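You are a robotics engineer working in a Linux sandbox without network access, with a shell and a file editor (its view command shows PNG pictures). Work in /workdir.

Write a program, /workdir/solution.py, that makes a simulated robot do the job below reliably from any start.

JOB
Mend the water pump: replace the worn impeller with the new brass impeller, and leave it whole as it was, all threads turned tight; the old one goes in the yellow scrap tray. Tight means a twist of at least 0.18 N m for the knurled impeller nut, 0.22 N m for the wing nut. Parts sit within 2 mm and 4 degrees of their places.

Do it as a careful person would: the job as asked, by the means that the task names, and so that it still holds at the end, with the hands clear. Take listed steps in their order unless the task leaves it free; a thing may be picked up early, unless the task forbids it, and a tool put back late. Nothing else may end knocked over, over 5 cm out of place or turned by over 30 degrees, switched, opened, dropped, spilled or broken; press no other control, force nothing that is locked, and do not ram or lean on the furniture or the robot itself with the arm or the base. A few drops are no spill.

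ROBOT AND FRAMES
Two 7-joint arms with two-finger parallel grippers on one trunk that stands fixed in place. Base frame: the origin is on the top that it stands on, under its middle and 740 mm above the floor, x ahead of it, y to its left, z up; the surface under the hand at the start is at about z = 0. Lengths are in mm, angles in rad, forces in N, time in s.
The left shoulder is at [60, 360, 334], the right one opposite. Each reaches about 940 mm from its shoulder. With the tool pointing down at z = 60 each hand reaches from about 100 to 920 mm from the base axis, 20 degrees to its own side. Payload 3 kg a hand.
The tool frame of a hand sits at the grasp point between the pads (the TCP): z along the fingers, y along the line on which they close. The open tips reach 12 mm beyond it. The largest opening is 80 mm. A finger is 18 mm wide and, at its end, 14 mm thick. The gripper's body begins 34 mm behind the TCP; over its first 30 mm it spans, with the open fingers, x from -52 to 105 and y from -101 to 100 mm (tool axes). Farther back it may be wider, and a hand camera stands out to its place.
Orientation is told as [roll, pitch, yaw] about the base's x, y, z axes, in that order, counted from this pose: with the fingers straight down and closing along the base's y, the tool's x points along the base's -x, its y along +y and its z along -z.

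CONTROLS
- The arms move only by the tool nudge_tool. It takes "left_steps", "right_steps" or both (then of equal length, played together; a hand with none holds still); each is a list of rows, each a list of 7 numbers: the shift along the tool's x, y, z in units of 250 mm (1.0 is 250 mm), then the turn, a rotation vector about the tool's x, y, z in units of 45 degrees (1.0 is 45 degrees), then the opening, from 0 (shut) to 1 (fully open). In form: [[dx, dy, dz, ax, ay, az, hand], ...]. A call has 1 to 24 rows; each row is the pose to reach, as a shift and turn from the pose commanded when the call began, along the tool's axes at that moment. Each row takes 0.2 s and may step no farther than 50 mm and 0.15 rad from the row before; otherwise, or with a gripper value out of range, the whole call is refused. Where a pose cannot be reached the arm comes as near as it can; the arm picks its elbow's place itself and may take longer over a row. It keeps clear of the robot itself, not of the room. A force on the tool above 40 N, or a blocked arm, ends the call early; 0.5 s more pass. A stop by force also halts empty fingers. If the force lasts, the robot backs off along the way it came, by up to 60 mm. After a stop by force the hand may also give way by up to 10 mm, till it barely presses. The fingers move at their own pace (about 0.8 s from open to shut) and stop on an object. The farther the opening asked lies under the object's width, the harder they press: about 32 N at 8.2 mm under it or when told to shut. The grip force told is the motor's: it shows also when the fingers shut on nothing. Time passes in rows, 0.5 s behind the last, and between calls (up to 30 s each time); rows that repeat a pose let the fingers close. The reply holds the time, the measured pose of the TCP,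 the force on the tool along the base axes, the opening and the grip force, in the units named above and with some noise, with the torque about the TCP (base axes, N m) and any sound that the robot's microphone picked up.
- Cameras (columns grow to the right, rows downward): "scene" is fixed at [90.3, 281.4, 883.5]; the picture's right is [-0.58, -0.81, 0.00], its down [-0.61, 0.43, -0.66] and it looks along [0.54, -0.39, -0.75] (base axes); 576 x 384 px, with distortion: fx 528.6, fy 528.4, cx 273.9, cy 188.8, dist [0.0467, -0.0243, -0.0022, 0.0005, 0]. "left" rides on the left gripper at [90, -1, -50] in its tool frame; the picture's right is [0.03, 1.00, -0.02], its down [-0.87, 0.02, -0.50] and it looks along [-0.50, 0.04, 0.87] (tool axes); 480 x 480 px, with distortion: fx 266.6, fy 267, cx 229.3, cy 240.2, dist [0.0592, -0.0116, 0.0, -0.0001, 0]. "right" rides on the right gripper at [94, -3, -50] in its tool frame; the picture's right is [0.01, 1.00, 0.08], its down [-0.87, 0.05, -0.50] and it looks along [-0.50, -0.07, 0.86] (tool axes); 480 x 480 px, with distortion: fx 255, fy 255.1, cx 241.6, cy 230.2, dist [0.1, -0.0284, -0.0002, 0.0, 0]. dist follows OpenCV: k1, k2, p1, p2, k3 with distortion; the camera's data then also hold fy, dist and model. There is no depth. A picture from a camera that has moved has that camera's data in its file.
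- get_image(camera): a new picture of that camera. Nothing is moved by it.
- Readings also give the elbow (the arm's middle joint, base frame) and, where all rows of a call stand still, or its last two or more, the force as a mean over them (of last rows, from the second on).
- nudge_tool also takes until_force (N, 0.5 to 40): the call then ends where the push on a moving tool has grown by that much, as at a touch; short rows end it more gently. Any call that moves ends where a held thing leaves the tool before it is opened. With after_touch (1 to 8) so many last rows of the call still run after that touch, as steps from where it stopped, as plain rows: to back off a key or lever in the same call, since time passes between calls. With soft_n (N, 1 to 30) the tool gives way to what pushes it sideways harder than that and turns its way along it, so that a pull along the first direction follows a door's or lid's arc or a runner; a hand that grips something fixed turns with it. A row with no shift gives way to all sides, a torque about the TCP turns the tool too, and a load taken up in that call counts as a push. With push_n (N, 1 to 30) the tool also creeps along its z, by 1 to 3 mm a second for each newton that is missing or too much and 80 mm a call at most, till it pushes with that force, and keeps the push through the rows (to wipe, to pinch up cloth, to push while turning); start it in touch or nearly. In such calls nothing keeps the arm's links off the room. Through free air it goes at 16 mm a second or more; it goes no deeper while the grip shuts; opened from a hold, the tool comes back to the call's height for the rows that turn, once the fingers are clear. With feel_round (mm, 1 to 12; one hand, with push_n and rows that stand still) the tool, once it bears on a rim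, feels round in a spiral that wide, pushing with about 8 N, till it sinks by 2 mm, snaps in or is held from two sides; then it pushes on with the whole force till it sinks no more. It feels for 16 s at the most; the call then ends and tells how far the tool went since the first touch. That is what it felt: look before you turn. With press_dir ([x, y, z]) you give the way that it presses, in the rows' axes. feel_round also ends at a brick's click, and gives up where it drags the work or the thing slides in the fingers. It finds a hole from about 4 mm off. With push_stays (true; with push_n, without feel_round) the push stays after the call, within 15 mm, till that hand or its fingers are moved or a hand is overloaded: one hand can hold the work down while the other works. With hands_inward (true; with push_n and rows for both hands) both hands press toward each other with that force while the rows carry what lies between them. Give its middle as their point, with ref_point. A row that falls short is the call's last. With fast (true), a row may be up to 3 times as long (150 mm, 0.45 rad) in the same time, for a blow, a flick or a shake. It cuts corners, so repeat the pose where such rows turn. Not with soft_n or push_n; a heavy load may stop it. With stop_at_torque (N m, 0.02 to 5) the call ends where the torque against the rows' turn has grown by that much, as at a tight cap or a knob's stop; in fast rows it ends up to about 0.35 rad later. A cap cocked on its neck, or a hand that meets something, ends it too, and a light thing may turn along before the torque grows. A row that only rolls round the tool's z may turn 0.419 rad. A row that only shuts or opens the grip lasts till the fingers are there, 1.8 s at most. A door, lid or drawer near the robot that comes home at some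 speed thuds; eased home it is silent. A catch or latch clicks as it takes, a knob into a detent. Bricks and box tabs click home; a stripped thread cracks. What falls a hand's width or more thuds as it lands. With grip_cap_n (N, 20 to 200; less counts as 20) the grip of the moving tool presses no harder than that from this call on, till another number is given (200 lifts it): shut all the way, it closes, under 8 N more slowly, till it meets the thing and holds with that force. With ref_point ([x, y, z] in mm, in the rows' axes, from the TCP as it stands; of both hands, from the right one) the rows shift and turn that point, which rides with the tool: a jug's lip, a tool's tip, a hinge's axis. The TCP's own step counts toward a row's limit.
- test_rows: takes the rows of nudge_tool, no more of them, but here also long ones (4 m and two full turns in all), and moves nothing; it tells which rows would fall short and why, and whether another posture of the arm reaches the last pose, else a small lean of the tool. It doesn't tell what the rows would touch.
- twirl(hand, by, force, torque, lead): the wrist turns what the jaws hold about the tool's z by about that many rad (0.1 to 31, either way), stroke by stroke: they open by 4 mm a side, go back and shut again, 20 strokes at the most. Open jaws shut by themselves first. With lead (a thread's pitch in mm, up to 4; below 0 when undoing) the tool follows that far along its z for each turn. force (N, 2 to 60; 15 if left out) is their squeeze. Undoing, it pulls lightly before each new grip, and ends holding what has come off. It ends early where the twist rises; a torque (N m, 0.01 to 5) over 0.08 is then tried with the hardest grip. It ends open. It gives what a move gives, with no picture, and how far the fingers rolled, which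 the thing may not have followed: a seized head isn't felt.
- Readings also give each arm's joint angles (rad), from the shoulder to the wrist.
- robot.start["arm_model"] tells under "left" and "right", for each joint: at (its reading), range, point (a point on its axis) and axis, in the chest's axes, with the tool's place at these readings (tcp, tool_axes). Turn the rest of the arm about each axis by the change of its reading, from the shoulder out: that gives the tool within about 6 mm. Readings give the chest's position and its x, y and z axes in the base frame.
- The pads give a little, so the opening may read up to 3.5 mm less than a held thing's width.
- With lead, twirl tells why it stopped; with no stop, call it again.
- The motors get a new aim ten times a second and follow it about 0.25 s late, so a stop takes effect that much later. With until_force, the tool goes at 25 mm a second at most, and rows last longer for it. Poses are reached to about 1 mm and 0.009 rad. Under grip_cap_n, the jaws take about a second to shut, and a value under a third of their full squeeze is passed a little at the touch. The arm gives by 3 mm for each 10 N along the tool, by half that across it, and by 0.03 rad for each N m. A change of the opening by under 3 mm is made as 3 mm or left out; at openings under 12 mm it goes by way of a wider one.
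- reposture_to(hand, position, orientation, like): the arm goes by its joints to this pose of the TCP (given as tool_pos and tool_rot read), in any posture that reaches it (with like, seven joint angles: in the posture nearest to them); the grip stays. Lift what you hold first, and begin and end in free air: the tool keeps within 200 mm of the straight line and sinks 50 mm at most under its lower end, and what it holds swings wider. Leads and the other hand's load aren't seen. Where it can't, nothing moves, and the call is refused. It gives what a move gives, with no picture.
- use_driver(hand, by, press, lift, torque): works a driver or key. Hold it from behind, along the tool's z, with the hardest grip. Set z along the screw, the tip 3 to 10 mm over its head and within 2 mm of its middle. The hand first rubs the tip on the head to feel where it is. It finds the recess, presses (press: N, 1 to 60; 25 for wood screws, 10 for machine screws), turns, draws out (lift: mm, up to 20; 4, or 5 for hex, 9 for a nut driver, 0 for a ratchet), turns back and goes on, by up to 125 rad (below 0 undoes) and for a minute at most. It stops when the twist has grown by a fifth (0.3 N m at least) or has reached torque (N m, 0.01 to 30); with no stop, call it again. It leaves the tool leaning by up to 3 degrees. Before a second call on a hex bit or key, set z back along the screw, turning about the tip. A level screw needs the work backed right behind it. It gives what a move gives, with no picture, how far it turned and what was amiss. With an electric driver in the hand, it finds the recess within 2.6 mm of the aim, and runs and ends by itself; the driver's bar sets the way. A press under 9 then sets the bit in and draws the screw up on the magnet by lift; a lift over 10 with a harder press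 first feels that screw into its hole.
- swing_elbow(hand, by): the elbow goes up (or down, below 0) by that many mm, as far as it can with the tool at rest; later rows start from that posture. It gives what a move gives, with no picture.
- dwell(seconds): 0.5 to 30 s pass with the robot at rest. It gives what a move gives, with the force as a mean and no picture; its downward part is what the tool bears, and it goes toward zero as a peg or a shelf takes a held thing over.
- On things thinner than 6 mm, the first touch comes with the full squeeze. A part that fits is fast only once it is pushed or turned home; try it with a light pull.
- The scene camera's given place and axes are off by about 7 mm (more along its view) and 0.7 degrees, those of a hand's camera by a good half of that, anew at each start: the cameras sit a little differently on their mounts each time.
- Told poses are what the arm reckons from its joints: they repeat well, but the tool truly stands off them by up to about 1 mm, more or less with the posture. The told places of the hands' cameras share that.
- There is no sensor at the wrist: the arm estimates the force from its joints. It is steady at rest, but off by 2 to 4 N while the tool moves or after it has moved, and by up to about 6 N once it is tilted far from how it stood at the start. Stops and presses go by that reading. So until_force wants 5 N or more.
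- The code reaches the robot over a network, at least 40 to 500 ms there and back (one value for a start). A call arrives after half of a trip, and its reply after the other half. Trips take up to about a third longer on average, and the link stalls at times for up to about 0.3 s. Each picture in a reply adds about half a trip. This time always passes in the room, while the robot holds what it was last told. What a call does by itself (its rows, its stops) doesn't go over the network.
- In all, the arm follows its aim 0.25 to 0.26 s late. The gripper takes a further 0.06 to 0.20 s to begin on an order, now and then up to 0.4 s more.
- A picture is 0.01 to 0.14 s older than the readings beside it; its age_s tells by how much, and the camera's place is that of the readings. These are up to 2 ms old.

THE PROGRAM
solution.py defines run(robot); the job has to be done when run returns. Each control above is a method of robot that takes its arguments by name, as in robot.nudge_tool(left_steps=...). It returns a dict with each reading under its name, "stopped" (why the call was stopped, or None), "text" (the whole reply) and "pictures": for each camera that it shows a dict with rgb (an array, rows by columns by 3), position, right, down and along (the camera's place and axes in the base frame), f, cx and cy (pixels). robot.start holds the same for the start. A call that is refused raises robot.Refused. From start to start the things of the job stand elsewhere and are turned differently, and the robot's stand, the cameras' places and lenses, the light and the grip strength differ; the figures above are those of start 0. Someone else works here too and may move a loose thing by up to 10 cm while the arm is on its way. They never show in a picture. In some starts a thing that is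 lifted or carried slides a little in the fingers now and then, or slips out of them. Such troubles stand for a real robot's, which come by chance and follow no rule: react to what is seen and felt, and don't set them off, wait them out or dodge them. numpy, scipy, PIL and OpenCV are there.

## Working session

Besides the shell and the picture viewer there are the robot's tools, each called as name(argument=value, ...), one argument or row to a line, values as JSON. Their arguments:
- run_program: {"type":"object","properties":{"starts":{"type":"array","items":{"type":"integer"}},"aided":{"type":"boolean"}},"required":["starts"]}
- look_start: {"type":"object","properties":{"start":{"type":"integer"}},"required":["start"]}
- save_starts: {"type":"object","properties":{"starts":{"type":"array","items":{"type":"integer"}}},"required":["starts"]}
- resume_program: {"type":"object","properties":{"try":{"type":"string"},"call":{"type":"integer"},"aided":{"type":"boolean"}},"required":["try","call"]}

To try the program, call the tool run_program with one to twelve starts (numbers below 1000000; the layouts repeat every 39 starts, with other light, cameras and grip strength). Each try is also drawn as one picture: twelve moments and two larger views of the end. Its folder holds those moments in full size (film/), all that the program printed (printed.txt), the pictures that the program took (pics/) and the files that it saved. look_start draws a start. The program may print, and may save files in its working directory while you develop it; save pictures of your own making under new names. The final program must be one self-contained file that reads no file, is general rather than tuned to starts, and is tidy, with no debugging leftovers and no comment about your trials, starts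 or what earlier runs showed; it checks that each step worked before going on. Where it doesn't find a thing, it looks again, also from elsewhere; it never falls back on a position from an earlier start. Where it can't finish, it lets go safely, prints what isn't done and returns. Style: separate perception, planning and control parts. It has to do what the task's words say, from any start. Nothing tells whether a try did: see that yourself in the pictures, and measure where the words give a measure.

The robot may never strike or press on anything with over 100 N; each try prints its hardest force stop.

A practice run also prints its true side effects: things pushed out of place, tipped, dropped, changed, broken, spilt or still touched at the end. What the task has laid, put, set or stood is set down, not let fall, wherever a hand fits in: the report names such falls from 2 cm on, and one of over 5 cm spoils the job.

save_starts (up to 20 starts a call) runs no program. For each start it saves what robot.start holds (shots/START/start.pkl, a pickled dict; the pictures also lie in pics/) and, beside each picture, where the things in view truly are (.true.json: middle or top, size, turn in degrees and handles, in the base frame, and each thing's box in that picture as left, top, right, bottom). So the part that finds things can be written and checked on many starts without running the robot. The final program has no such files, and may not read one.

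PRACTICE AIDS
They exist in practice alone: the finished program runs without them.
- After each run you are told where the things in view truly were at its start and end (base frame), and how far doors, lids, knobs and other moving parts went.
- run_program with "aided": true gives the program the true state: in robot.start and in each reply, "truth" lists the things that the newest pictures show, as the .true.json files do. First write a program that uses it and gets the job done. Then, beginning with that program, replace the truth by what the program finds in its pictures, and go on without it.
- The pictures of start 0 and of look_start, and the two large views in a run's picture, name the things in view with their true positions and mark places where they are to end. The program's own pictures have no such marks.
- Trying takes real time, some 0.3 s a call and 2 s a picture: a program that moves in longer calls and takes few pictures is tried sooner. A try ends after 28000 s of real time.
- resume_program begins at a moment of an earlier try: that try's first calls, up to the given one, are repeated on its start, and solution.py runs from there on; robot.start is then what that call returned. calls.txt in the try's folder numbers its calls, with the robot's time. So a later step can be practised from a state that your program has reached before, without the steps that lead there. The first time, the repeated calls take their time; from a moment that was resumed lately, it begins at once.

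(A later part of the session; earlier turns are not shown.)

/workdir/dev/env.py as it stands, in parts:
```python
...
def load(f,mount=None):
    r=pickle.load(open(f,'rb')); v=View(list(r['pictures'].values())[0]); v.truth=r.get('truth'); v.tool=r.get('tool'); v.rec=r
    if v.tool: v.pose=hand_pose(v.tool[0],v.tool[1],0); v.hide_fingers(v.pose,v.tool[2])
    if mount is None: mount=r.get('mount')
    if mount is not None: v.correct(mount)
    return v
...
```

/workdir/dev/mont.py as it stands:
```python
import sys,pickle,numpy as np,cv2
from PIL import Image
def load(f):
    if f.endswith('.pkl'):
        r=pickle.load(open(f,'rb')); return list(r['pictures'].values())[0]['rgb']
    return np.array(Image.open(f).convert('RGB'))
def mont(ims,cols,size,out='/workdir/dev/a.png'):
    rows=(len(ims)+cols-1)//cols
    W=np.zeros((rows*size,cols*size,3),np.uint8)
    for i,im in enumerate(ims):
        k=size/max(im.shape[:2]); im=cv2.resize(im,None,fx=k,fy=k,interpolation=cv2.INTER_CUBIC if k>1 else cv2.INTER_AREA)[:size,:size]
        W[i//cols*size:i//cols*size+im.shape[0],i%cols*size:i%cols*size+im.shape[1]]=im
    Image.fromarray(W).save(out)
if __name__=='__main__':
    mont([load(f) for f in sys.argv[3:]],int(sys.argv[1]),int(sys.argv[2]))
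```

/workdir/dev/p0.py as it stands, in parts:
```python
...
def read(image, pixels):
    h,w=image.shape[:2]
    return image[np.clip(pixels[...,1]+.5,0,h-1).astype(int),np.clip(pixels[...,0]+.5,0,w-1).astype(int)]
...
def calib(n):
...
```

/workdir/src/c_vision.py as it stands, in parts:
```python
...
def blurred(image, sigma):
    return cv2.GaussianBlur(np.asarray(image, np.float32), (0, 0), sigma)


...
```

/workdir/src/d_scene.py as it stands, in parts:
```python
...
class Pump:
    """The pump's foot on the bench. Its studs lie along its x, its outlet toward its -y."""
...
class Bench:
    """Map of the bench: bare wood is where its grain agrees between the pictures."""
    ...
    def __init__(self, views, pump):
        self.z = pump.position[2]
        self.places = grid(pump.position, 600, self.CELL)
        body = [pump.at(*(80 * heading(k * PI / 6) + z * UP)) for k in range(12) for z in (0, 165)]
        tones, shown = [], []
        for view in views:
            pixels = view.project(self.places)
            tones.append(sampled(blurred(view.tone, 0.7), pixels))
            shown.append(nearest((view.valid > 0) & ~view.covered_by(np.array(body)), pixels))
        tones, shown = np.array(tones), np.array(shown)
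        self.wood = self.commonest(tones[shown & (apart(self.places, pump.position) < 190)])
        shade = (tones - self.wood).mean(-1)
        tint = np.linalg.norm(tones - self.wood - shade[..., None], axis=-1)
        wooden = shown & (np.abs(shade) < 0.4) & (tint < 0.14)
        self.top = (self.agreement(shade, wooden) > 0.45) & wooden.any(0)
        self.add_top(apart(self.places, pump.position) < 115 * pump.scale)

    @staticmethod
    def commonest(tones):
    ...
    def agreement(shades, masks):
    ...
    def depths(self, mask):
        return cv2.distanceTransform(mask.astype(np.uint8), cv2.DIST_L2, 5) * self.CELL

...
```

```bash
    return [replace(part, position=feet[k], axes=stances[scores[:, k].argmax()])
            for k in peaks(scores.max(0), feet, 4 * step, count)]


def refine_part(views, part, spread):
    """Fit a part's place, within the spread along x, y and z, and its yaw."""
    def moved(values):
        return replace(part, position=values[:3], axes=yawed(values[3]) @ part.axes)

    spread = [*spread, 0.1 if part.kind.period else 1e-4]
    part = moved(fit_edges(views, lambda values: moved(values).outline(), [*part.position, 0],
                           spread, (4, 3, 2, 2, 1.5)))
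    return match(views, part.outline()), part


def locate_part(views, part, feet, step, spread, count=1):
    guesses = search_part(views, part, feet, step, count)
    return max((refine_part(views, guess, spread) for guess in guesses), key=lambda pair: pair[0])


def locate_on_seat(views, part):
    highest = (part.kind.entry - part.kind.seat) * part.scale
    feet = part.seat + np.arange(-1, highest, 1.0)[:, None] * UP
    return locate_part(views, part, feet, 1.0, (0.5, 0.5, 2), 2)


def locate_on_bench(views, part, centre, reach, tray):
    step = np.clip(part.kind.radius / 10, 2, 4)
    feet = grid(centre, reach, step).reshape(-1, 3)
    feet[tray.holds(feet), 2] += TRAY_FLOOR
    return locate_part(views, part, feet, step, (3, 3, 0.3), 1 + int(reach // 25))


E
cat > e_planning.py <<'E'
# --------------------------------------------------------------------------------------
# Planning
# --------------------------------------------------------------------------------------

TIP_LENGTH = 12.0
CAMERA_AHEAD, CAMERA_BEHIND = 90.0, 50.0

# The hand as level discs: tool x, y, z of the lower face, and radius.
HAND_DISCS = np.array([(0, y, -34, 26) for y in (-77, -52, -26, 0, 26, 52, 77)]
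                      + [(x, 0, -36, 28) for x in (-26, 30, 60, 88)] + [(0, 0, -70, 50)])


class Reach:
    """What one arm can reach."""
    LONGEST = 713.0
    WRIST_BEHIND, WRIST_ASIDE = 207.0, 88.0
    ROLL = 2.35

    def __init__(self, start, side):
        chest, axes = np.array(start["chest position"]), np.array(start["chest axes"])
        model = start["arm_model"][side]
        self.shoulder = chest + np.array(model["point"][1]) @ axes
        self.roll_middle = -np.mean(model["range"][6])

    def bearing(self, position):
        return yaw_of(position[:3] - self.shoulder)

    def middle_yaw(self, position):
        return self.bearing(position) + self.roll_middle

    def shortfall(self, pose):
        back = -hand_axes(pose)[:, 2]
        wrist = pose[:3] + self.WRIST_BEHIND * back - self.shoulder
        across = np.linalg.norm(np.cross(wrist, back))
        return math.hypot(wrist @ back, across - self.WRIST_ASIDE) - self.LONGEST

    def leaned(self, pose):
        """The pose, with the fingers tipped outward as far as it takes to reach it."""
        pose = np.array(pose, float)
        for _ in range(60):
            if self.shortfall(pose) <= 0:
                break
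            pose[3:5] += 0.01 * heading(self.bearing(pose) - PI / 2)[:2]
        return pose

    def yaws(self, position, yaw, period):
        """All yaws that the wrist can take there and that differ from yaw by whole periods."""
        middle = self.middle_yaw(position)
        lowest = middle - self.ROLL
        return np.arange(lowest + (yaw - lowest) % period, middle + self.ROLL, period)

    def viewpoint(self, target, height, yaw, slant, tilt=0.0):
        """Pose that has the camera at a height over the target, which it sees at a slant."""
        pose = np.array([0, 0, 0, *tilt * heading(yaw + PI / 2)[:2], yaw])
        camera = target + height * (UP + math.tan(slant) * heading(yaw + PI))
        pose[:3] = camera - hand_axes(pose) @ (CAMERA_AHEAD, 0, -CAMERA_BEHIND)
        return self.leaned(pose)


@dataclass
class Hold:
    """How a part sits in the hand: its foot and axes in the tool's frame."""
    position: np.ndarray
    axes: np.ndarray

    @classmethod
    def of(cls, part, pose):
        axes = hand_axes(pose)
        return cls((part.position - pose[:3]) @ axes, axes.T @ part.axes)

    def hand_for(self, position, axes, yaw_near):
        tool = axes @ self.axes.T
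        return hand_pose(position - tool @ self.position, tool, yaw_near)

    def part_at(self, part, pose):
        axes = hand_axes(pose)
        return replace(part, position=pose[:3] + axes @ self.position, axes=axes @ self.axes)


@dataclass
class Goal:
    """Where a part's foot is to go, and the yaws that it may have there."""
    position: np.ndarray
    yaws: np.ndarray


ANY_YAW = np.arange(24) * PI / 12


class Planner:
    """Chooses places and hand poses that keep clear of all that is known on the bench."""

    def __init__(self, reach, pump, bench, tray, parts):
        self.reach, self.pump, self.bench, self.tray, self.parts = reach, pump, bench, tray, parts
        self.standing = bench.standing_things()

    def pump_discs(self):
        discs = [(0, 0, 58, 150), (0, 0, 24, PUMP_TOP), (-18, -75, 15, 143), (-18, -102, 21, 146)]
        discs += [(x, 0, 13, 166) for x in (-STUD_OFFSET, STUD_OFFSET)]
        discs += [(x, y, 24, 12) for x in (-48, -16, 16, 48) for y in (-48, -16, 16, 48)]
        return [(*self.pump.at(x, y, 0)[:2], radius * self.pump.scale, self.pump.at(x, y, top)[2])
                for x, y, radius, top in discs]

    @staticmethod
    def part_discs(part):
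        return [(*(part.position + part.axes[:, 0] * x * part.scale)[:2], radius * part.scale,
                 part.position[2] + height * part.scale) for x, radius, height in part.kind.discs]

    def tray_discs(self):
        walls = repeated(4, line((0.49, -0.49, 0), (0.49, 0.49, 0), 14))
        points = placed(walls, self.tray.position, yawed(self.tray.yaw), self.tray.side)[:, 0]
        return [(x, y, 4, z + TRAY_RIM + 3) for x, y, z in points]

    def obstacles(self, but):
        loose = [disc for part in self.parts if part is not but for disc in self.part_discs(part)]
        return np.concatenate([self.pump_discs() + self.tray_discs() + loose, self.standing])

    def clearance(self, pose, opening, obstacles):
        """Smallest gap between the hand, coming down to the pose, and the obstacles."""
        fingers = [(0, side * (opening / 2 + y), z, radius)
                   for side in (-1, 1) for y, z, radius in ((7, TIP_LENGTH, 11), (16, -8, 16))]
        discs = np.concatenate([HAND_DISCS, fingers])
        axes = hand_axes(pose)
        centres, radii = pose[:3] + discs[:, :3] @ axes.T, discs[:, 3]
        wrist = pose[:3] - 150 * axes[:, 2] - Reach.WRIST_ASIDE * heading(self.reach.bearing(pose))
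        centres, radii = np.vstack([centres, wrist]), np.append(radii, 70)
        beside = apart(centres[:, None], obstacles) - radii[:, None] - obstacles[:, 2]
        above = (centres[:, 2] - radii * np.linalg.norm(pose[3:5]))[:, None] - obstacles[:, 3]
        return np.maximum(beside, above).min()

    def strain(self, pose, opening, obstacles):
        """Cost of a pose; from 1000 on it is out of the question."""
        roll = abs(pose[5] - self.reach.middle_yaw(pose))
        if roll > Reach.ROLL + 0.1 or self.reach.shortfall(changed(pose, rise=20)) > 0:
            return np.inf
        cost = roll ** 2 + 60 * np.linalg.norm(pose[3:5])
        if pose[2] < self.bench.z + 100:
            if self.reach.shortfall(pose) > 0:
                return np.inf
            gap = self.clearance(pose, opening, obstacles[apart(obstacles, pose) < 260])
            cost += 0.2 * max(0, 25 - gap) ** 2 + 1000 * (gap < 0)
        return cost

    def placing(self, part, hold, goal):
        """Cost and hand pose for putting a held part at its goal."""
        obstacles = self.obstacles(part) if goal.position[2] < self.bench.z + 50 else None
        middle = self.reach.middle_yaw(goal.position)
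        poses = [hold.hand_for(goal.position, yawed(yaw), middle) for yaw in goal.yaws]
        costs = [self.strain(pose, opening_for(part), obstacles) for pose in poses]
        return min(costs), poses[int(np.argmin(costs))]

    def grasp(self, part, goal):
        """Hand pose for taking a part so that it can be put at its goal."""
        obstacles, options = self.obstacles(part), []
        for yaw in self.reach.yaws(part.position, part.yaw, PI / 12):
            askew = abs(wrap(yaw - part.yaw, PI))
            if part.kind is WING_NUT and askew > 0.55:
                continue
            for pitch in np.arange(-8, 9) * 0.04:
                height = part.kind.tips * part.scale + TIP_LENGTH + 6 * abs(pitch)
                pose = np.array([*part.position + height * UP, *pitch * heading(yaw - PI / 2)[:2], yaw])
                cost = self.strain(pose, opening_for(part), obstacles)
                options.append((cost + {WING_NUT: 40, COVER: 10}.get(part.kind, 0) * askew, pose))
        best_cost, best = 1000, None
        for cost, pose in sorted(options, key=lambda option: option[0]):
            if cost < best_cost:
                cost += self.placing(part, Hold.of(part, pose), goal)[0]
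            if cost < best_cost:
                best_cost, best = cost, pose
        if best is None:
            raise Setback(f"the hand cannot get at the {part.name}")
        return best

    def free_spot(self, part, reserved=()):
        """A place on the bench with room round it, near the pump and within easy reach."""
        spots = grid(self.pump.position, 500, 10).reshape(-1, 3)
        spots = spots[(self.bench.room(spots) > 20) & ~self.tray.holds(spots)]
        things = np.array([*self.obstacles(part), *reserved])
        gaps, edges = [], []
        for x, radius, _ in part.kind.discs:
            centres = spots + heading(self.pump.yaw) * x * part.scale
            gaps.append((apart(centres[:, None], things) - things[:, 2]).min(1) - radius * part.scale)
            edges.append(self.bench.room(centres) - radius * part.scale)
        gap, edge = np.min(gaps, 0), np.min(edges, 0)
        tall = things[things[:, 3] > self.bench.z + 45]
        elbow_room = (apart(spots[:, None], tall) - tall[:, 2]).min(1)
        stretch = apart(spots, self.reach.shoulder)
        lacks = [(35 - gap) / 3, (70 - edge) / 8, (125 - elbow_room) / 10,
                 (stretch - 720) / 10, (330 - stretch) / 10]
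        cost = sum(np.maximum(lack, 0) ** 2 for lack in lacks) + apart(spots, self.pump.position) / 50
        cost[(gap < 5) | (edge < 10) | (stretch > 785) | (stretch < 200)] = np.inf
        if not np.isfinite(cost).any():
            raise GiveUp(f"there is no room on the bench for the {part.name}")
        return spots[cost.argmin()]

    def parking(self, part):
        if part.kind is COVER:
            return Goal(self.free_spot(part), np.array([part.yaw + wrap(self.pump.yaw - part.yaw, PI)]))
        reserved = [disc for cover in self.parts if cover.kind is COVER and cover.on_pump
                    for disc in self.part_discs(replace(cover, position=self.free_spot(cover)))]
        return Goal(self.free_spot(part, reserved), ANY_YAW)

    def scrapping(self, _part):
        return Goal(self.tray.position + TRAY_FLOOR * UP, ANY_YAW)

    def seating(self, part):
        if part.kind.thread:
            return Goal(part.seat + part.kind.thread * part.scale * UP, ANY_YAW)
        period = 2 * PI if part.kind is COVER else part.kind.period
        return Goal(part.seat, self.pump.yaw + np.arange(0, 2 * PI - 0.01, period))


def opening_for(part):
    return part.kind.width * part.scale + 15


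E
cat > f_control.py <<'E'
# --------------------------------------------------------------------------------------
# Control: one arm
# --------------------------------------------------------------------------------------

WIDEST = 80.0


def stations(start, end, stride=45.0, swing=0.4):
    """Poses from start to end, in steps that a row may take."""
    span = end - start
    shift, lean, roll = np.linalg.norm(span[:3]), np.linalg.norm(span[3:5]), abs(span[5])
    count = max(shift / stride, (lean + roll) / min(swing, 0.14))
    if lean < 1e-9:
        count = min(count, max(shift / min(stride, 0.8), roll / swing))
    count = max(1, math.ceil(count))
    return [start + span * (k + 1) / count for k in range(count)]


class Arm:
    """Moves one hand by absolute poses, and keeps its last readings."""

    def __init__(self, robot, side):
        self.robot, self.side, self.reply = robot, side, robot.start
        self.reach = Reach(robot.start, side)
        self.mount = np.zeros(6)
        self.aim = self.pose
        self.opening = self.width

    def reading(self, name):
        return np.array(self.reply[f"{self.side}_{name}"], float)

    @property
    def pose(self):
        position = self.reading("tool_pos")
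        axes = Rotation.from_euler("xyz", self.reading("tool_rot")).as_matrix() @ FINGERS_DOWN
        return hand_pose(position, axes, self.reach.middle_yaw(position))

    @property
    def width(self):
        return float(self.reading("width"))

    def play(self, poses, **options):
        """Run through the poses; False if the arm was stopped on the way."""
        for first in range(0, len(poses), 24):
            batch, axes = poses[first:first + 24], hand_axes(self.aim)
            rows = [np.r_[(pose[:3] - self.aim[:3]) @ axes / 250,
                          Rotation.from_matrix(axes.T @ hand_axes(pose)).as_rotvec() / (PI / 4),
                          np.clip(self.opening / WIDEST, 0, 1)].tolist() for pose in batch]
            self.reply = self.robot.nudge_tool(**{f"{self.side}_steps": rows}, **options)
            fell_short = "push_n" in options or "out of reach" in self.reply["text"]
            self.aim = self.pose if fell_short or self.reply["stopped"] else batch[-1]
            if self.reply["stopped"]:
                return False
        return True

    def go(self, *poses, stride=45.0, swing=0.4, **options):
        path = [self.aim]
        for pose in poses:
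            path += stations(path[-1], pose, stride, swing)
        return self.play(path[1:], **options)

    def insist(self, *poses, **options):
        if not self.go(*poses, **options):
            raise Setback("the arm was stopped on its way")

    def grip(self, opening):
        self.opening = opening
        self.play([self.aim])

    def travel(self, pose, level):
        """Up to a safe level, across, and down again while feeling for obstacles."""
        start, end = (self.reach.leaned(changed(p, z=max(p[2], level))) for p in (self.aim, pose))
        self.insist(start, *[self.reach.leaned(p) for p in stations(start, end, 40, 0.12)])
        if pose[2] < level:
            self.insist(pose, stride=20, until_force=14)

    def settle(self, pose):
        """Come down to a pose in stages, each making up for the error of the one before."""
        for height in (8, 4, 0):
            self.insist(changed(pose, rise=height), stride=5, until_force=10)
            if height:
                self.aim = self.aim + 0.7 * (self.pose - self.aim)

    def lower(self, pose):
        """Go down gently to a touch or a little past the pose; return the height left over it."""
        self.go(changed(pose, rise=-4), stride=1.5, until_force=7)
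        return self.pose[2] - pose[2]

    def feel_in(self):
        """Feel round for the hole and push the held part down into it."""
        down = (-UP @ hand_axes(self.aim)).tolist()
        self.play([self.aim] * 3, push_n=8, feel_round=4, press_dir=down)

    def unload_twist(self, opening):
        """Open the fingers and return the clockwise twist that they were giving."""
        loaded = self.reading("moment")[2]
        self.grip(opening)
        return loaded - self.reading("moment")[2]

    def look(self):
        view = View(self.robot.get_image(camera=self.side)["pictures"][self.side])
        view.correct(self.mount)
        view.hide_fingers(self.pose, self.width)
        return view

    def fold_away(self):
        position = self.reach.shoulder + 230 * heading(self.reach.bearing(self.aim)) + 245 * UP
        self.go(upright_pose(position, self.reach.bearing(self.aim)))


E
cat > g_job.py <<'E'
# --------------------------------------------------------------------------------------
# Control: turning the nuts
# --------------------------------------------------------------------------------------

UNDO, DO_UP = 1, -1


class WingNutDriver:
    """Turns a wing nut with the half open fingers as a fork, half a turn at each stroke."""
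    PLAY = 0.73
    STROKE = PI + 0.4
    NEEDED, AIMED = 0.22, 0.45

    def __init__(self, arm, nut):
        self.arm, self.nut = arm, nut
        self.driving, self.free = 20 * nut.scale, 20 * nut.scale + 10
        self.middle = arm.reach.middle_yaw(nut.seat)
        seated = upright_pose(nut.seat + (nut.kind.height * nut.scale + 4.5) * UP, self.middle)
        self.seated = changed(arm.reach.leaned(changed(seated, rise=20)), rise=-20)

    def spin(self, way, turns, level):
        """Turn the nut; True if it was stopped by a rising twist, with the fork still on it."""
        arm, nut = self.arm, self.nut
        first, last = self.middle - way * self.STROKE / 2, self.middle + way * self.STROKE / 2
        yaw = first + way * ((way * (nut.yaw - first) + 0.35) % PI - 0.35)
        highest = max(nut.rise, (nut.kind.thread + 0.5) * nut.scale)
        rise, strokes = nut.rise, math.ceil(2 * turns) + 1
        arm.opening = self.driving
        arm.travel(changed(self.seated, rise + 18, yaw=yaw), level)
        arm.settle(changed(self.seated, rise, yaw=yaw))
        for left in reversed(range(strokes)):
            if way == UNDO and not left:
                last = arm.reach.bearing(nut.seat) + self.PLAY
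            share = max(0, abs(last - arm.aim[5]) - 0.4) / (2 * PI)
            rise = np.clip(rise + way * share * PITCH * nut.scale, 0, highest)
            if not arm.go(changed(self.seated, rise, yaw=last), stop_at_torque=0.3 if way == DO_UP else 2):
                return True
            eased = last - way * 0.14
            path = [changed(self.seated, rise, yaw=eased), changed(self.seated, rise + 11, yaw=eased)]
            if left:
                path += [changed(self.seated, rise + 11, yaw=first), changed(self.seated, rise, yaw=first)]
            if not arm.go(*path, until_force=14):
                break
        return False


class KnurledNutDriver:
    """Turns the knurled nut by gripping it, stroke by stroke."""
    STROKE = 4.5
    NEEDED, AIMED = 0.18, 0.24

    def __init__(self, arm, nut):
        self.arm, self.nut = arm, nut
        self.driving, self.free = 0.0, nut.kind.width * nut.scale + 10
        self.middle = arm.reach.middle_yaw(nut.seat)
        self.seated = upright_pose(nut.seat + (nut.kind.tips * nut.scale + TIP_LENGTH) * UP, self.middle)

    def spin(self, way, turns, level):
        """Turn the nut; True if it was stopped by a rising twist, with the fingers still on it."""
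        arm, nut = self.arm, self.nut
        first, last = self.middle - way * self.STROKE / 2, self.middle + way * self.STROKE / 2
        highest = max(nut.rise, nut.kind.thread * nut.scale)
        rise, share = nut.rise, self.STROKE / (2 * PI)
        arm.opening = self.free
        arm.travel(changed(self.seated, rise + 22, yaw=first), level)
        arm.settle(changed(self.seated, rise, yaw=first))
        for left in reversed(range(math.ceil(turns / share))):
            rise = np.clip(rise + way * share * PITCH * nut.scale, 0, highest)
            arm.grip(self.driving)
            if arm.width < 0.8 * nut.kind.width * nut.scale:
                raise Setback(f"the fingers missed the {nut.name}")
            if not arm.go(changed(self.seated, rise, yaw=last), stop_at_torque=0.25 if way == DO_UP else 2):
                return True
            arm.grip(self.free)
            if left:
                arm.insist(changed(self.seated, rise, yaw=first))
        return False


# --------------------------------------------------------------------------------------
# Control: the job
# --------------------------------------------------------------------------------------

SEEN = 0.25


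class Repair:
    def __init__(self, robot):
        self.robot = robot
        self.arms = [Arm(robot, side) for side in ("left", "right")]
        self.arm = self.plan = self.held = self.hold = None
        self.level = 380.0

    def use_arm_for(self, position):
        arm, other = sorted(self.arms, key=lambda arm: apart(arm.reach.shoulder, position))
        if arm is not self.arm:
            other.fold_away()
        self.arm = arm
        arm.opening = WIDEST

    def look(self, target, height, roll, slant=0.5, tilt=0.0):
        reach = self.arm.reach
        self.arm.travel(reach.viewpoint(target, height, reach.middle_yaw(target) + roll, slant, tilt),
                        self.level)
        return self.arm.look()

    def find_pump(self):
        views = [View(picture) for picture in self.robot.start["pictures"].values()]
        tried = []
        while len(tried) < 8:
            spot = next(spot for spot in pump_candidates(views, 30)
                        if all(apart(spot, other) > 50 for other in tried))
            tried.append(spot)
            self.use_arm_for(spot)
            for roll in (-self.arm.reach.roll_middle, self.arm.reach.roll_middle):
                views.append(self.look(spot + PUMP_TOP * UP, 240, roll, 0.35))
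                pump = sight_pump(views[-1], spot)
                if pump:
                    return pump
            views.append(View(self.robot.get_image(camera="scene")["pictures"]["scene"]))
        raise GiveUp("the pump was not found")

    def survey(self):
        """Measure the pump and the hand's camera, map the bench and find the loose things."""
        pump = self.find_pump()
        self.use_arm_for(max((pump.at(x, 0, 0) for x in (-STUD_OFFSET, STUD_OFFSET)), key=np.linalg.norm))
        arm = self.arm
        way = np.sign(arm.reach.roll_middle)
        self.level = 330.0
        middle = pump.position - 150 * heading(yaw_of(pump.position))
        views = [self.look(middle, 380 + 35 * (k % 2), way * roll, 0.52 - 0.45 * (k % 2), 0.45 * (k % 2))
                 for k, roll in enumerate(np.linspace(-2.2, 2.2, 6))]
        pump, arm.mount = measure_pump(views, pump, arm.mount)
        self.level = pump.at(0, 0, PUMP_TOP)[2] + 40
        close = [self.look(pump.at(0, 0, PUMP_TOP), height, way * roll, slant)
                 for roll, height, slant in ((2.2, 120, 0.55), (0.75, 95, 0.7), (-0.75, 120, 0.55), (-2.2, 95, 0.7))]
        pump, arm.mount = measure_pump(views + close, pump, arm.mount)
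        bench = Bench(views + close, pump)

        def part(name, kind, x=0.0):
            seat = pump.at(x, 0, kind.seat)
            return Part(name, kind, pump.scale, seat, seat, yawed(pump.yaw))

        self.wing_nuts = [part("first wing nut", WING_NUT, -STUD_OFFSET),
                          part("second wing nut", WING_NUT, STUD_OFFSET)]
        self.cover, self.nut = part("cover", COVER), part("knurled nut", KNURLED_NUT)
        self.worn, self.new = part("worn impeller", IMPELLER), part("brass impeller", IMPELLER)
        tray = find_tray(views, bench)
        feet = bench.places[(bench.depths(~bench.top) > 20) & (bench.depths(~bench.top) < 70)]
        score, self.new = locate_part(views[1::2], self.new, feet, 3, (3, 3, 1), 4)
        bench.add_top(tray.holds(bench.places) | (apart(bench.places, self.new.position) < 50))
        parts = [*self.wing_nuts, self.cover, self.nut, self.worn, self.new]
        self.plan = Planner(arm.reach, pump, bench, tray, parts)

    def see_on_pump(self, part):
        """Look at the part's seat from two sides; True if it is there."""
        roll = math.copysign(1.3, self.arm.aim[5] - self.arm.reach.middle_yaw(part.seat))
        height = self.level + CAMERA_BEHIND - part.seat[2]
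        views = [self.look(part.seat, height, roll * side, math.atan2(CAMERA_AHEAD, height)) for side in (1, -1)]
        return self.believe(part, *locate_on_seat(views, part))

    @staticmethod
    def believe(part, score, seen):
        if score > SEEN:
            part.position, part.axes = seen.position, seen.axes
        return score > SEEN

    def see_on_bench(self, part, goal):
        """Look closely from where the hand would take the part; True if it is there."""
        grasp = self.plan.grasp(part, goal)
        pose = changed(grasp, rise=45 + part.kind.radius * 0.5)
        self.arm.opening = WIDEST
        self.arm.travel(self.arm.reach.leaned(pose), self.level)
        centre = np.array([*part.position[:2], self.plan.bench.z])
        return self.believe(part, *locate_on_bench([self.arm.look()], part, centre, 12, self.plan.tray))

    def find(self, part, goal):
        for attempt in range(4):
            if self.see_on_pump(part) if part.on_pump else self.see_on_bench(part, goal):
                return
            centre = np.array([*part.position[:2], self.plan.bench.z])
            views = [self.look(centre, self.level + CAMERA_BEHIND, roll + 0.4 * attempt, 0.3) for roll in (-2, 0.5)]
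            self.believe(part, *locate_on_bench(views, part, centre, 140, self.plan.tray))
        raise GiveUp(f"the {part.name} was not found")

    def driver(self, nut):
        return (WingNutDriver if nut.kind is WING_NUT else KnurledNutDriver)(self.arm, nut)

    def unscrew(self, nut):
        driver = self.driver(nut)
        turns = max(1.0, (nut.kind.thread + 1 - nut.rise / nut.scale) / PITCH)
        driver.spin(UNDO, turns, self.level)
        self.arm.grip(driver.free)

    def screw_tight(self, nut):
        arm, driver, twist = self.arm, self.driver(nut), 0.0
        for _ in range(6):
            if not self.see_on_pump(nut):
                raise Setback(f"the {nut.name} is not on its thread")
            if nut.rise < 1.2 and twist >= driver.NEEDED:
                print(f"{nut.name}: tight at {twist:.2f} N m")
                return
            twist = 0.0
            if driver.spin(DO_UP, max(nut.rise, 0) / (PITCH * nut.scale) + 1.5, self.level):
                for more in (0.15, 0.25, 0.35):
                    arm.grip(driver.driving)
                    arm.go(changed(arm.aim, yaw=arm.aim[5] - more), swing=0.05)
                    twist = max(twist, arm.unload_twist(driver.free))
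                    if twist >= driver.AIMED:
                        break
        raise GiveUp(f"the {nut.name} does not come tight")

    def take(self, part, goal_for):
        """Find a part, free it from its thread if need be, grip it and lift it."""
        arm = self.arm
        if not (part is self.worn and part.on_pump):
            self.find(part, goal_for(part))
        if part.on_pump and part.kind.thread:
            self.unscrew(part)
            self.find(part, goal_for(part))
        grasp = self.plan.grasp(part, goal_for(part))
        arm.opening = opening_for(part)
        above = changed(grasp, rise=(part.kind.height - part.kind.tips) * part.scale + 8)
        nearby = apart(arm.aim, above) < 20 and abs(arm.aim[5] - above[5]) < 0.15
        arm.travel(above, arm.aim[2] if nearby else self.level)
        arm.settle(grasp)
        arm.grip(0)
        if abs(arm.width - part.kind.width * part.scale) > 3.5:
            raise Setback(f"the fingers missed the {part.name}")
        hold = Hold.of(part, arm.pose)
        hold.position[1] = 0
        if not arm.go(changed(grasp, rise=8), stride=1.6, until_force=14):
            arm.go(grasp)
            raise Setback(f"the {part.name} does not come away")
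        self.held, self.hold = part, hold
        arm.insist(changed(grasp, rise=20 if part.kind.thread else 48), stride=5, until_force=14)

    def carry(self, part, goal, clear):
        """Bring the held part to a height over its goal; return the hand's pose at the goal."""
        cost, pose = self.plan.placing(part, self.hold, goal)
        if cost >= 1000:
            raise Setback(f"the hand cannot put the {part.name} there")
        hang = self.hold.position[2]
        self.arm.travel(self.arm.reach.leaned(changed(pose, rise=clear + 12)), self.level + max(0, hang - 35))
        self.arm.look()
        self.arm.settle(changed(pose, rise=clear))
        return pose

    def release(self):
        part = self.held
        there = self.hold.part_at(part, self.arm.pose)
        part.position, part.axes = there.position, yawed(there.yaw)
        self.arm.grip(opening_for(part) - 4)
        self.held = self.hold = None
        self.arm.go(changed(self.arm.aim, rise=20), stride=7)

    def set_down(self, part, goal):
        pose = self.carry(part, goal, 5)
        if self.arm.lower(pose) > 4:
            raise Setback(f"something lies under the {part.name}")
        self.release()

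    def install(self, part, goal):
        arm, kind = self.arm, part.kind
        depth = (kind.entry - kind.seat - kind.thread) * part.scale
        slack = 0.45 * depth if kind.thread else 1.8
        pose = self.carry(part, goal, depth + 3)
        if arm.lower(pose) > slack:
            arm.feel_in()
            if arm.pose[2] - pose[2] > slack:
                raise Setback(f"the {part.name} does not go on")
        self.release()
        if kind.thread:
            self.screw_tight(part)
        elif not self.see_on_pump(part) or part.rise > 1.8:
            raise Setback(f"the {part.name} does not sit home")

    def transfer(self, part, goal_for, put):
        for _ in range(6):
            try:
                if not self.held:
                    self.take(part, goal_for)
                put(part, goal_for(part))
                return
            except Setback as setback:
                print(f"trying again: {setback}")
                self.recover()
        raise GiveUp(f"the {part.name} could not be put in its place")

    def recover(self):
        arm, part = self.arm, self.held
        if part:
            arm.grip(0)
            if arm.width < 0.6 * part.kind.width * part.scale:
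                part.position = self.hold.part_at(part, arm.pose).position
                self.held = self.hold = None
        if not self.held:
            arm.grip(max(arm.opening, arm.width + 12))
        arm.go(arm.reach.leaned(changed(arm.aim, z=max(arm.aim[2], self.level))), stride=15)

    def scrap(self, part, _goal):
        plan = self.plan
        plan.tray = find_tray([self.look(plan.tray.position, self.level + 70, 0, 0.3)], plan.bench) or plan.tray
        self.set_down(part, plan.scrapping(part))

    def run(self):
        self.survey()
        plan = self.plan
        for part in (*self.wing_nuts, self.cover, self.nut):
            self.transfer(part, plan.parking, self.set_down)
        self.transfer(self.worn, plan.scrapping, self.scrap)
        for part in (self.new, self.nut, self.cover, *self.wing_nuts):
            self.transfer(part, plan.seating, self.install)
        self.look(plan.tray.position, 420, 0)


def run(robot):
    try:
        Repair(robot).run()
        print("done")
    except GiveUp as reason:
        print(f"not done: {reason}")
E
cd ../dev && cat > t_scene.py <<'E'
from env import *
ims=[]
for n in (0,1,5,8,12):
    t0=time.time()
    st=pickle.load(open(f'../shots/{n}/start.pkl','rb'))
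    spot=pump_candidates([View(p) for p in st['pictures'].values()],3)[0]; t1=time.time()
    vs=[load(f'../runs/015_start{n}/{k}.pkl') for k in 't0 t1 t2 t3 t4 t5 p0 p1 p2 p3'.split()]
    c=TT(vs[-1],'cover'); tr=np.r_[c['centre'][:2],c['foot_top_z'][1]]
    pump=sight_pump(vs[4],spot); print(n,'sight',pump.at(0,0,PUMP_TOP)-tr,round(pump.scale,3),round(np.degrees(pump.yaw),1),c['yaw'],round(match([vs[4]],pump.cover_outline(COVER_RINGS)),2)); t2=time.time()
    pump,m=measure_pump(vs[:6],pump,np.zeros(6)); print('  far',pump.at(0,0,PUMP_TOP)-tr,round(pump.scale,3),round(np.degrees(pump.yaw),1),m[:3])
    pump,m=measure_pump(vs,pump,m); print('  all',pump.at(0,0,PUMP_TOP)-tr,round(pump.scale,3),round(np.degrees(pump.yaw),1),m[:3],round(match(vs,pump.cover_outline(COVER_RINGS)),2),outlet_shown(vs,pump),outlet_shown(vs,replace(pump,yaw=pump.yaw+PI))); t3=time.time()
    b=Bench(vs,pump); t4=time.time(); tray=find_tray(vs[:6],b); t=TT(vs[1],'tray'); print('  tray',(tray.position-t['centre'])[:2],round(tray.side,1),t['size']); t5=time.time()
    def part(name,kind,x=0.):
        seat=pump.at(x,0,kind.seat); return Part(name,kind,pump.scale,seat,seat,yawed(pump.yaw))
    feet = b.places[(b.depths(~b.top) > 20) & (b.depths(~b.top) < 70)]
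    sc,new=locate_part(vs[1:6:2],part('new',IMPELLER),feet,3,(3,3,1),4); t=TT(vs[1],'new'); print('  new',len(feet),round(sc,2),new.position-np.r_[t['centre'][:2],t['foot_top_z'][0]],round(wrap(np.degrees(new.yaw)-t['yaw'],60),1)); t6=time.time()
    b.add_top(tray.holds(b.places)|(apart(b.places,new.position)<50))
    parts=[part('w1',WING_NUT,-67),part('w2',WING_NUT,67),part('c',COVER),part('k',KNURLED_NUT),part('worn',IMPELLER),new]
    for p in parts[:2]:
        sc,q=locate_on_seat(vs[7:9],p); t=TT(vs[7],'wing',p.seat); print('  wing',round(sc,2),q.position-p.seat,round(wrap(np.degrees(q.yaw)-t['yaw'],180),1))
    side='left' if 'left' in vs[0].rec['pictures'] else 'right'
    P=Planner(Reach(st,side),pump,b,tray,parts)
    im=np.nan_to_num(np.exp(np.nanmedian([np.where(v.shows(b.places)[...,None],sampled(v.tone,v.project(b.places)),np.nan) for v in vs],0))-25).clip(0,255).astype(np.uint8)
    im=cv2.resize(im,None,fx=2,fy=2); cv2.drawContours(im,[c*2 for c in cv2.findContours(b.top.astype(np.uint8),1,1)[0]],-1,(0,255,0),1)
    U=lambda p: tuple(int(a) for a in (np.array(p[:2])-b.places[0,0,:2])/b.CELL*2)
    def hand(pose,col):
        for d in HAND_DISCS: cv2.circle(im,U(pose[:3]+hand_axes(pose)@d[:3]),int(d[3]/1.25),col,1)
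    t7=time.time()
    for p in parts[:5]:
        if p.kind is WING_NUT: p.axes=yawed(P.reach.bearing(p.seat))
        g=(P.scrapping if p.name=='worn' else P.parking)(p); gr=P.grasp(p,g); h=Hold.of(p,gr); cost,pose=P.placing(p,h,g); q=h.part_at(p,pose); p.position,p.axes=q.position,q.axes; print('   ',p.name,gr,pose,round(cost,1))
        if p.name=='worn': hand(pose,(255,255,255))
    gr=P.grasp(new,P.seating(new)); hand(gr,(0,255,255)); print('    new',gr,P.clearance(gr,40,P.obstacles(new)))
    for d in P.obstacles(None): cv2.circle(im,U(d),int(d[2]/1.25),(255,0,0),1)
    print('  times',np.diff([t0,t1,t2,t3,t4,t5,t6,t7,time.time()]))
    ims.append(im[::-1].copy())
ims.append(draw(vs[-2],placed(np.concatenate([line((-18,-50,128),(-18,-115,128),13),repeated(4,line((68,-68,7),(68,68,7),14))]),pump.position,yawed(pump.yaw),pump.scale),660))
mont(ims,3,660)
E
python3 t_scene.py 2>&1 | grep -v -i warn
```

```text
  im=np.nan_to_num(np.exp(np.nanmedian([np.where(v.shows(b.places)[...,None],sampled(v.tone,v.project(b.places)),np.nan) for v in vs],0))-25).clip(0,255).astype(np.uint8)
0 sight [-1.97  6.68  3.22] 1.013 9.2 -170.0 0.82
  far [1.39 0.67 1.04] 1.004 10.1 [ 4.85 -0.93  4.95]
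  all [ 0.17  0.05 -0.06] 0.996 9.9 [ 5.42 -0.79  7.81] 0.74 0.31739736 -0.12737226
  tray [-0.1  -2.56] 154.6 [157.0, 157.0, 31.0]
  new 25619 0.2 [ 185.23 -274.19   -0.46] -7.4
  wing 0.46 [-0.04  0.01 -0.12] -0.1
  wing 0.43 [-0.18  0.14  0.6 ] 0.0
    w1 [639.41 -16.44 158.86  -0.    -0.    -0.58] [735.17 165.05  14.17   0.    -0.     0.52] 0.0
    w2 [770.94   6.55 158.86  -0.    -0.    -0.46] [605.17 135.05  14.17   0.    -0.    -0.  ] 0.2
    c [705.17  -4.95 174.8    0.    -0.     0.17] [345.17  55.05  39.58   0.    -0.     0.17] 0.0
    k [705.17  -4.95 162.64   0.    -0.     0.17] [495.17 125.05  14.67   0.    -0.     0.26] 0.0
    worn [705.17  -4.95 148.1    0.    -0.     0.17] [430.9  -88.56  30.13   0.    -0.    -0.26] 0.0
Traceback (most recent call last):
  File "/workdir/dev/t_scene.py", line 33, in <module>
    gr=P.grasp(new,P.seating(new)); hand(gr,(0,255,255)); print('    new',gr,P.clearance(gr,40,P.obstacles(new)))
  File "/workdir/src/e_planning.py", line 171, in grasp
    raise Setback(f"the hand cannot get at the {part.name}")
env.Setback: the hand cannot get at the new
```

View /workdir/dev/a.png

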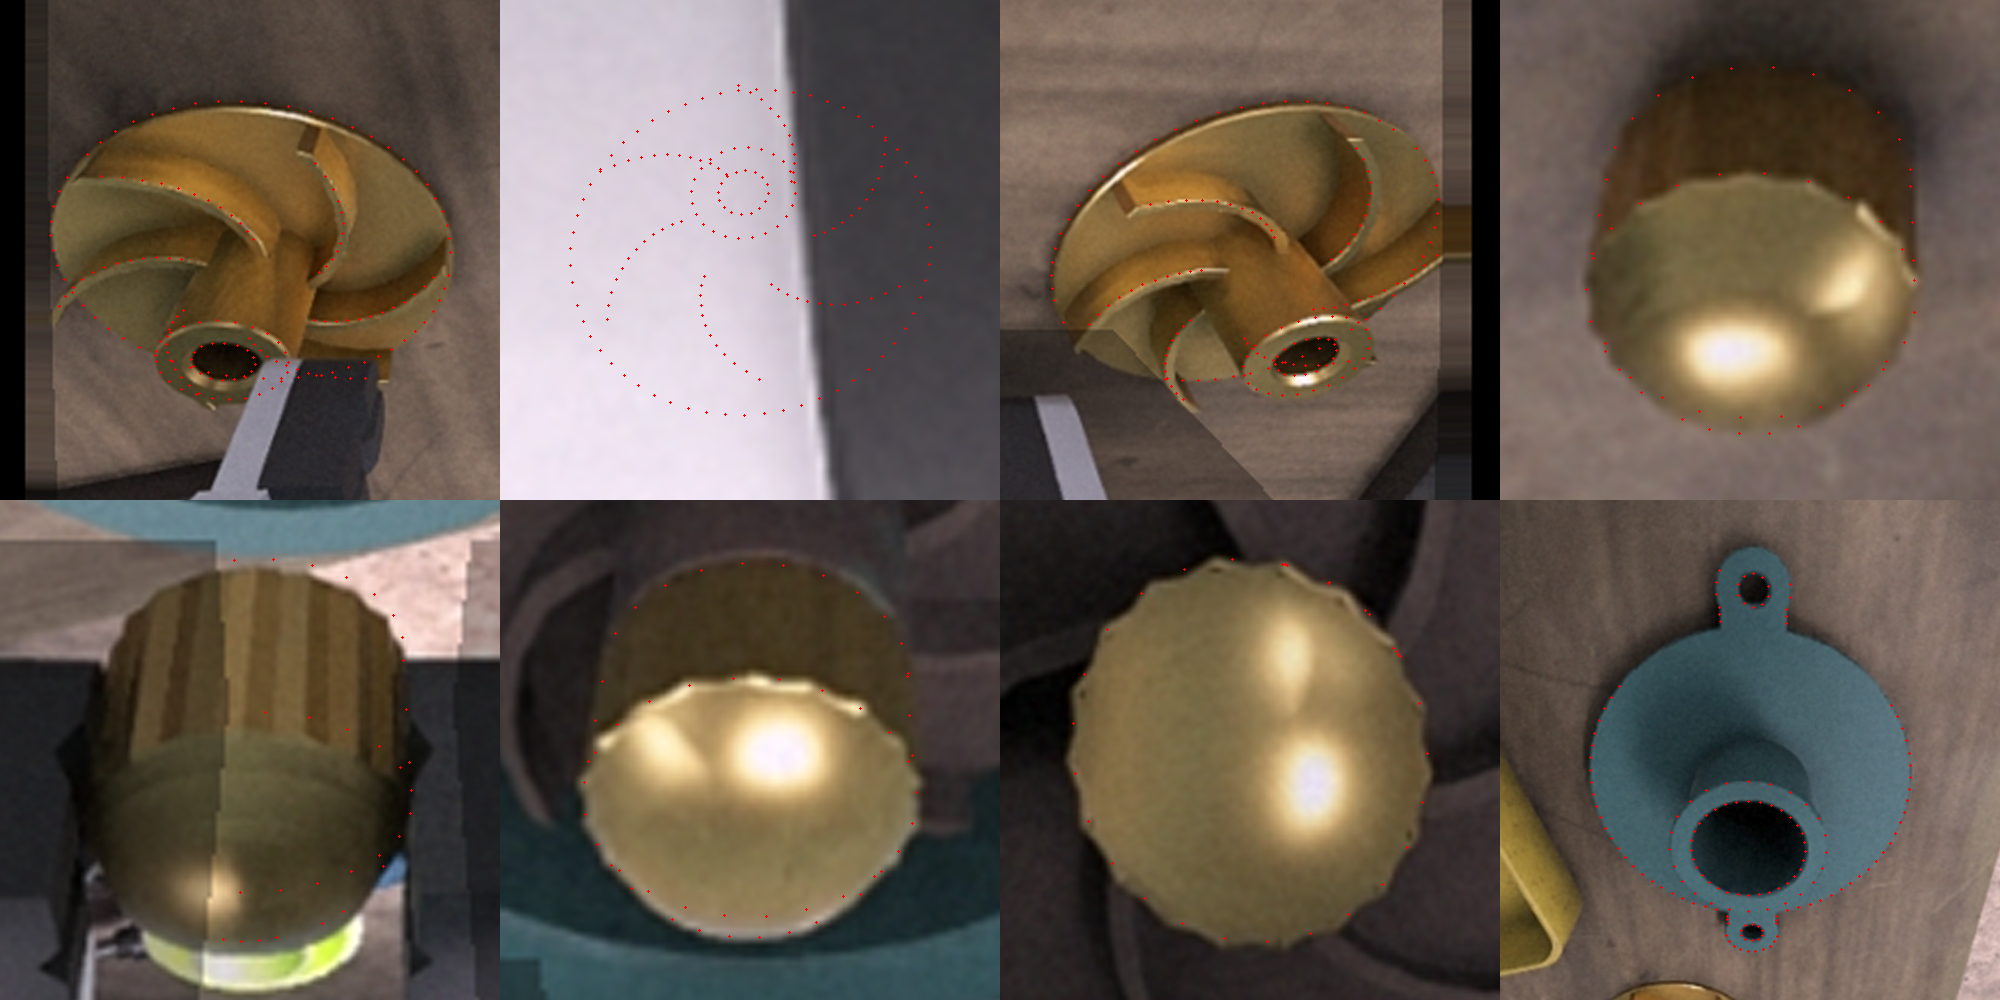

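```bash
cd /workdir/src && python3 - <<'E'
s=open('d_scene.py').read()
s=s.replace("""        self.top = (self.agreement(shade, wooden) > 0.45) & wooden.any(0)
""","""        self.top = (self.agreement(shade, wooden) > 0.45) & wooden.any(0)
        gaps = self.depths(~self.top)
        self.covered = self.places[(gaps > 22) & (gaps < 65) & (blurred(self.top, 25) > 0.15)]
""")
open('d_scene.py','w').write(s)
s=open('g_job.py').read()
s=s.replace("""        feet = bench.places[(bench.depths(~bench.top) > 20) & (bench.depths(~bench.top) < 70)]
""","").replace("self.new, feet, 3,","self.new, bench.covered, 3,")
open('g_job.py','w').write(s)
s=open('../dev/t_scene.py').read()
s=s.replace("feet = b.places[(b.depths(~b.top) > 20) & (b.depths(~b.top) < 70)]","feet=b.covered")
open('../dev/t_scene.py','w').write(s)
E
cd ../dev; python3 -W ignore t_scene.py 2>&1
```

```text
0 sight [-1.97  6.68  3.22] 1.013 9.2 -170.0 0.82
  far [1.39 0.67 1.04] 1.004 10.1 [ 4.85 -0.93  4.95]
  all [ 0.17  0.05 -0.06] 0.996 9.9 [ 5.42 -0.79  7.81] 0.74 0.31739736 -0.12737226
  tray [-0.1  -2.56] 154.6 [157.0, 157.0, 31.0]
  new 19168 0.2 [ 185.23 -274.19   -0.46] -7.4
  wing 0.46 [-0.04  0.01 -0.12] -0.1
  wing 0.43 [-0.18  0.14  0.6 ] 0.0
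    w1 [639.41 -16.44 158.86  -0.    -0.    -0.58] [735.17 165.05  14.17   0.    -0.     0.52] 0.0
    w2 [770.94   6.55 158.86  -0.    -0.    -0.46] [605.17 135.05  14.17   0.    -0.    -0.  ] 0.2
    c [705.17  -4.95 174.8    0.    -0.     0.17] [345.17  55.05  39.58   0.    -0.     0.17] 0.0
    k [705.17  -4.95 162.64   0.    -0.     0.17] [495.17 125.05  14.67   0.    -0.     0.26] 0.0
    worn [705.17  -4.95 148.1    0.    -0.     0.17] [430.9  -88.56  30.13   0.    -0.    -0.26] 0.0
Traceback (most recent call last):
  File "/workdir/dev/t_scene.py", line 33, in <module>
    gr=P.grasp(new,P.seating(new)); hand(gr,(0,255,255)); print('    new',gr,P.clearance(gr,40,P.obstacles(new)))
  File "/workdir/src/e_planning.py", line 171, in grasp
    raise Setback(f"the hand cannot get at the {part.name}")
env.Setback: the hand cannot get at the new
```

View /workdir/dev/a.png

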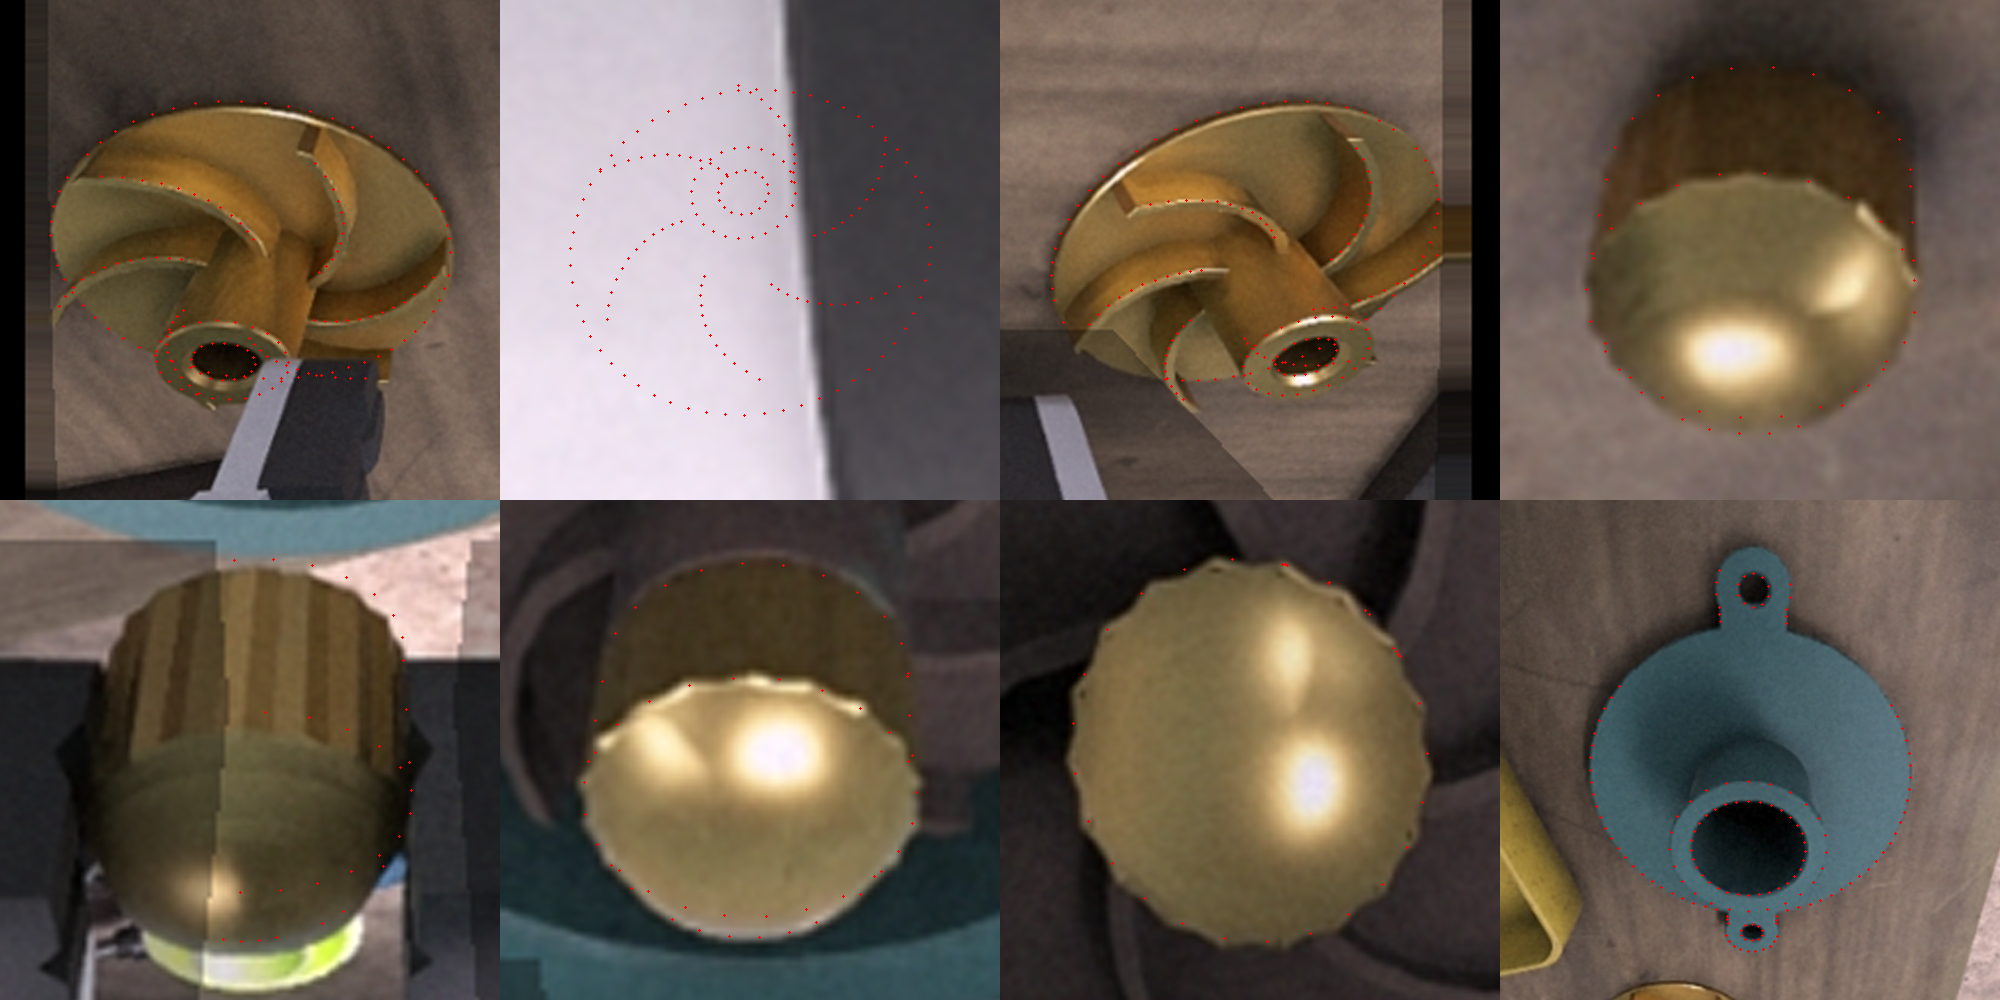

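```bash
cd /workdir/src && python3 - <<'E'
s=open('d_scene.py').read()
s=s.replace("& wooden.any(0)\n","& (wooden.sum(0) > 0.3 * shown.sum(0))\n")
open('d_scene.py','w').write(s)
E
cd ../dev; cat > t_b.py <<'E'
import p0
from env import *
ims=[]
Bench.add_top=lambda s,c:None
for n in (0,1,5,8,12):
    _,p=p0.calib(n); s=p[10]; z0=p[8]-181.9*s
    vs=[load(f'../runs/015_start{n}/{k}.pkl',p[:6]) for k in 't0 t1 t2 t3 t4 t5 p0 p1 p2 p3'.split()]
    b=Bench(vs,Pump(np.r_[p[6:8],z0],p[9],s)); im=np.dstack([b.top*200]*3).astype(np.uint8)
    c=((b.covered-b.places[0,0])/b.CELL).round().astype(int); im[c[:,1],c[:,0]]=(255,0,0); ims.append(im[::-1])
mont(ims,5,400)
E
python3 t_b.py
```

```text
(no output)
```

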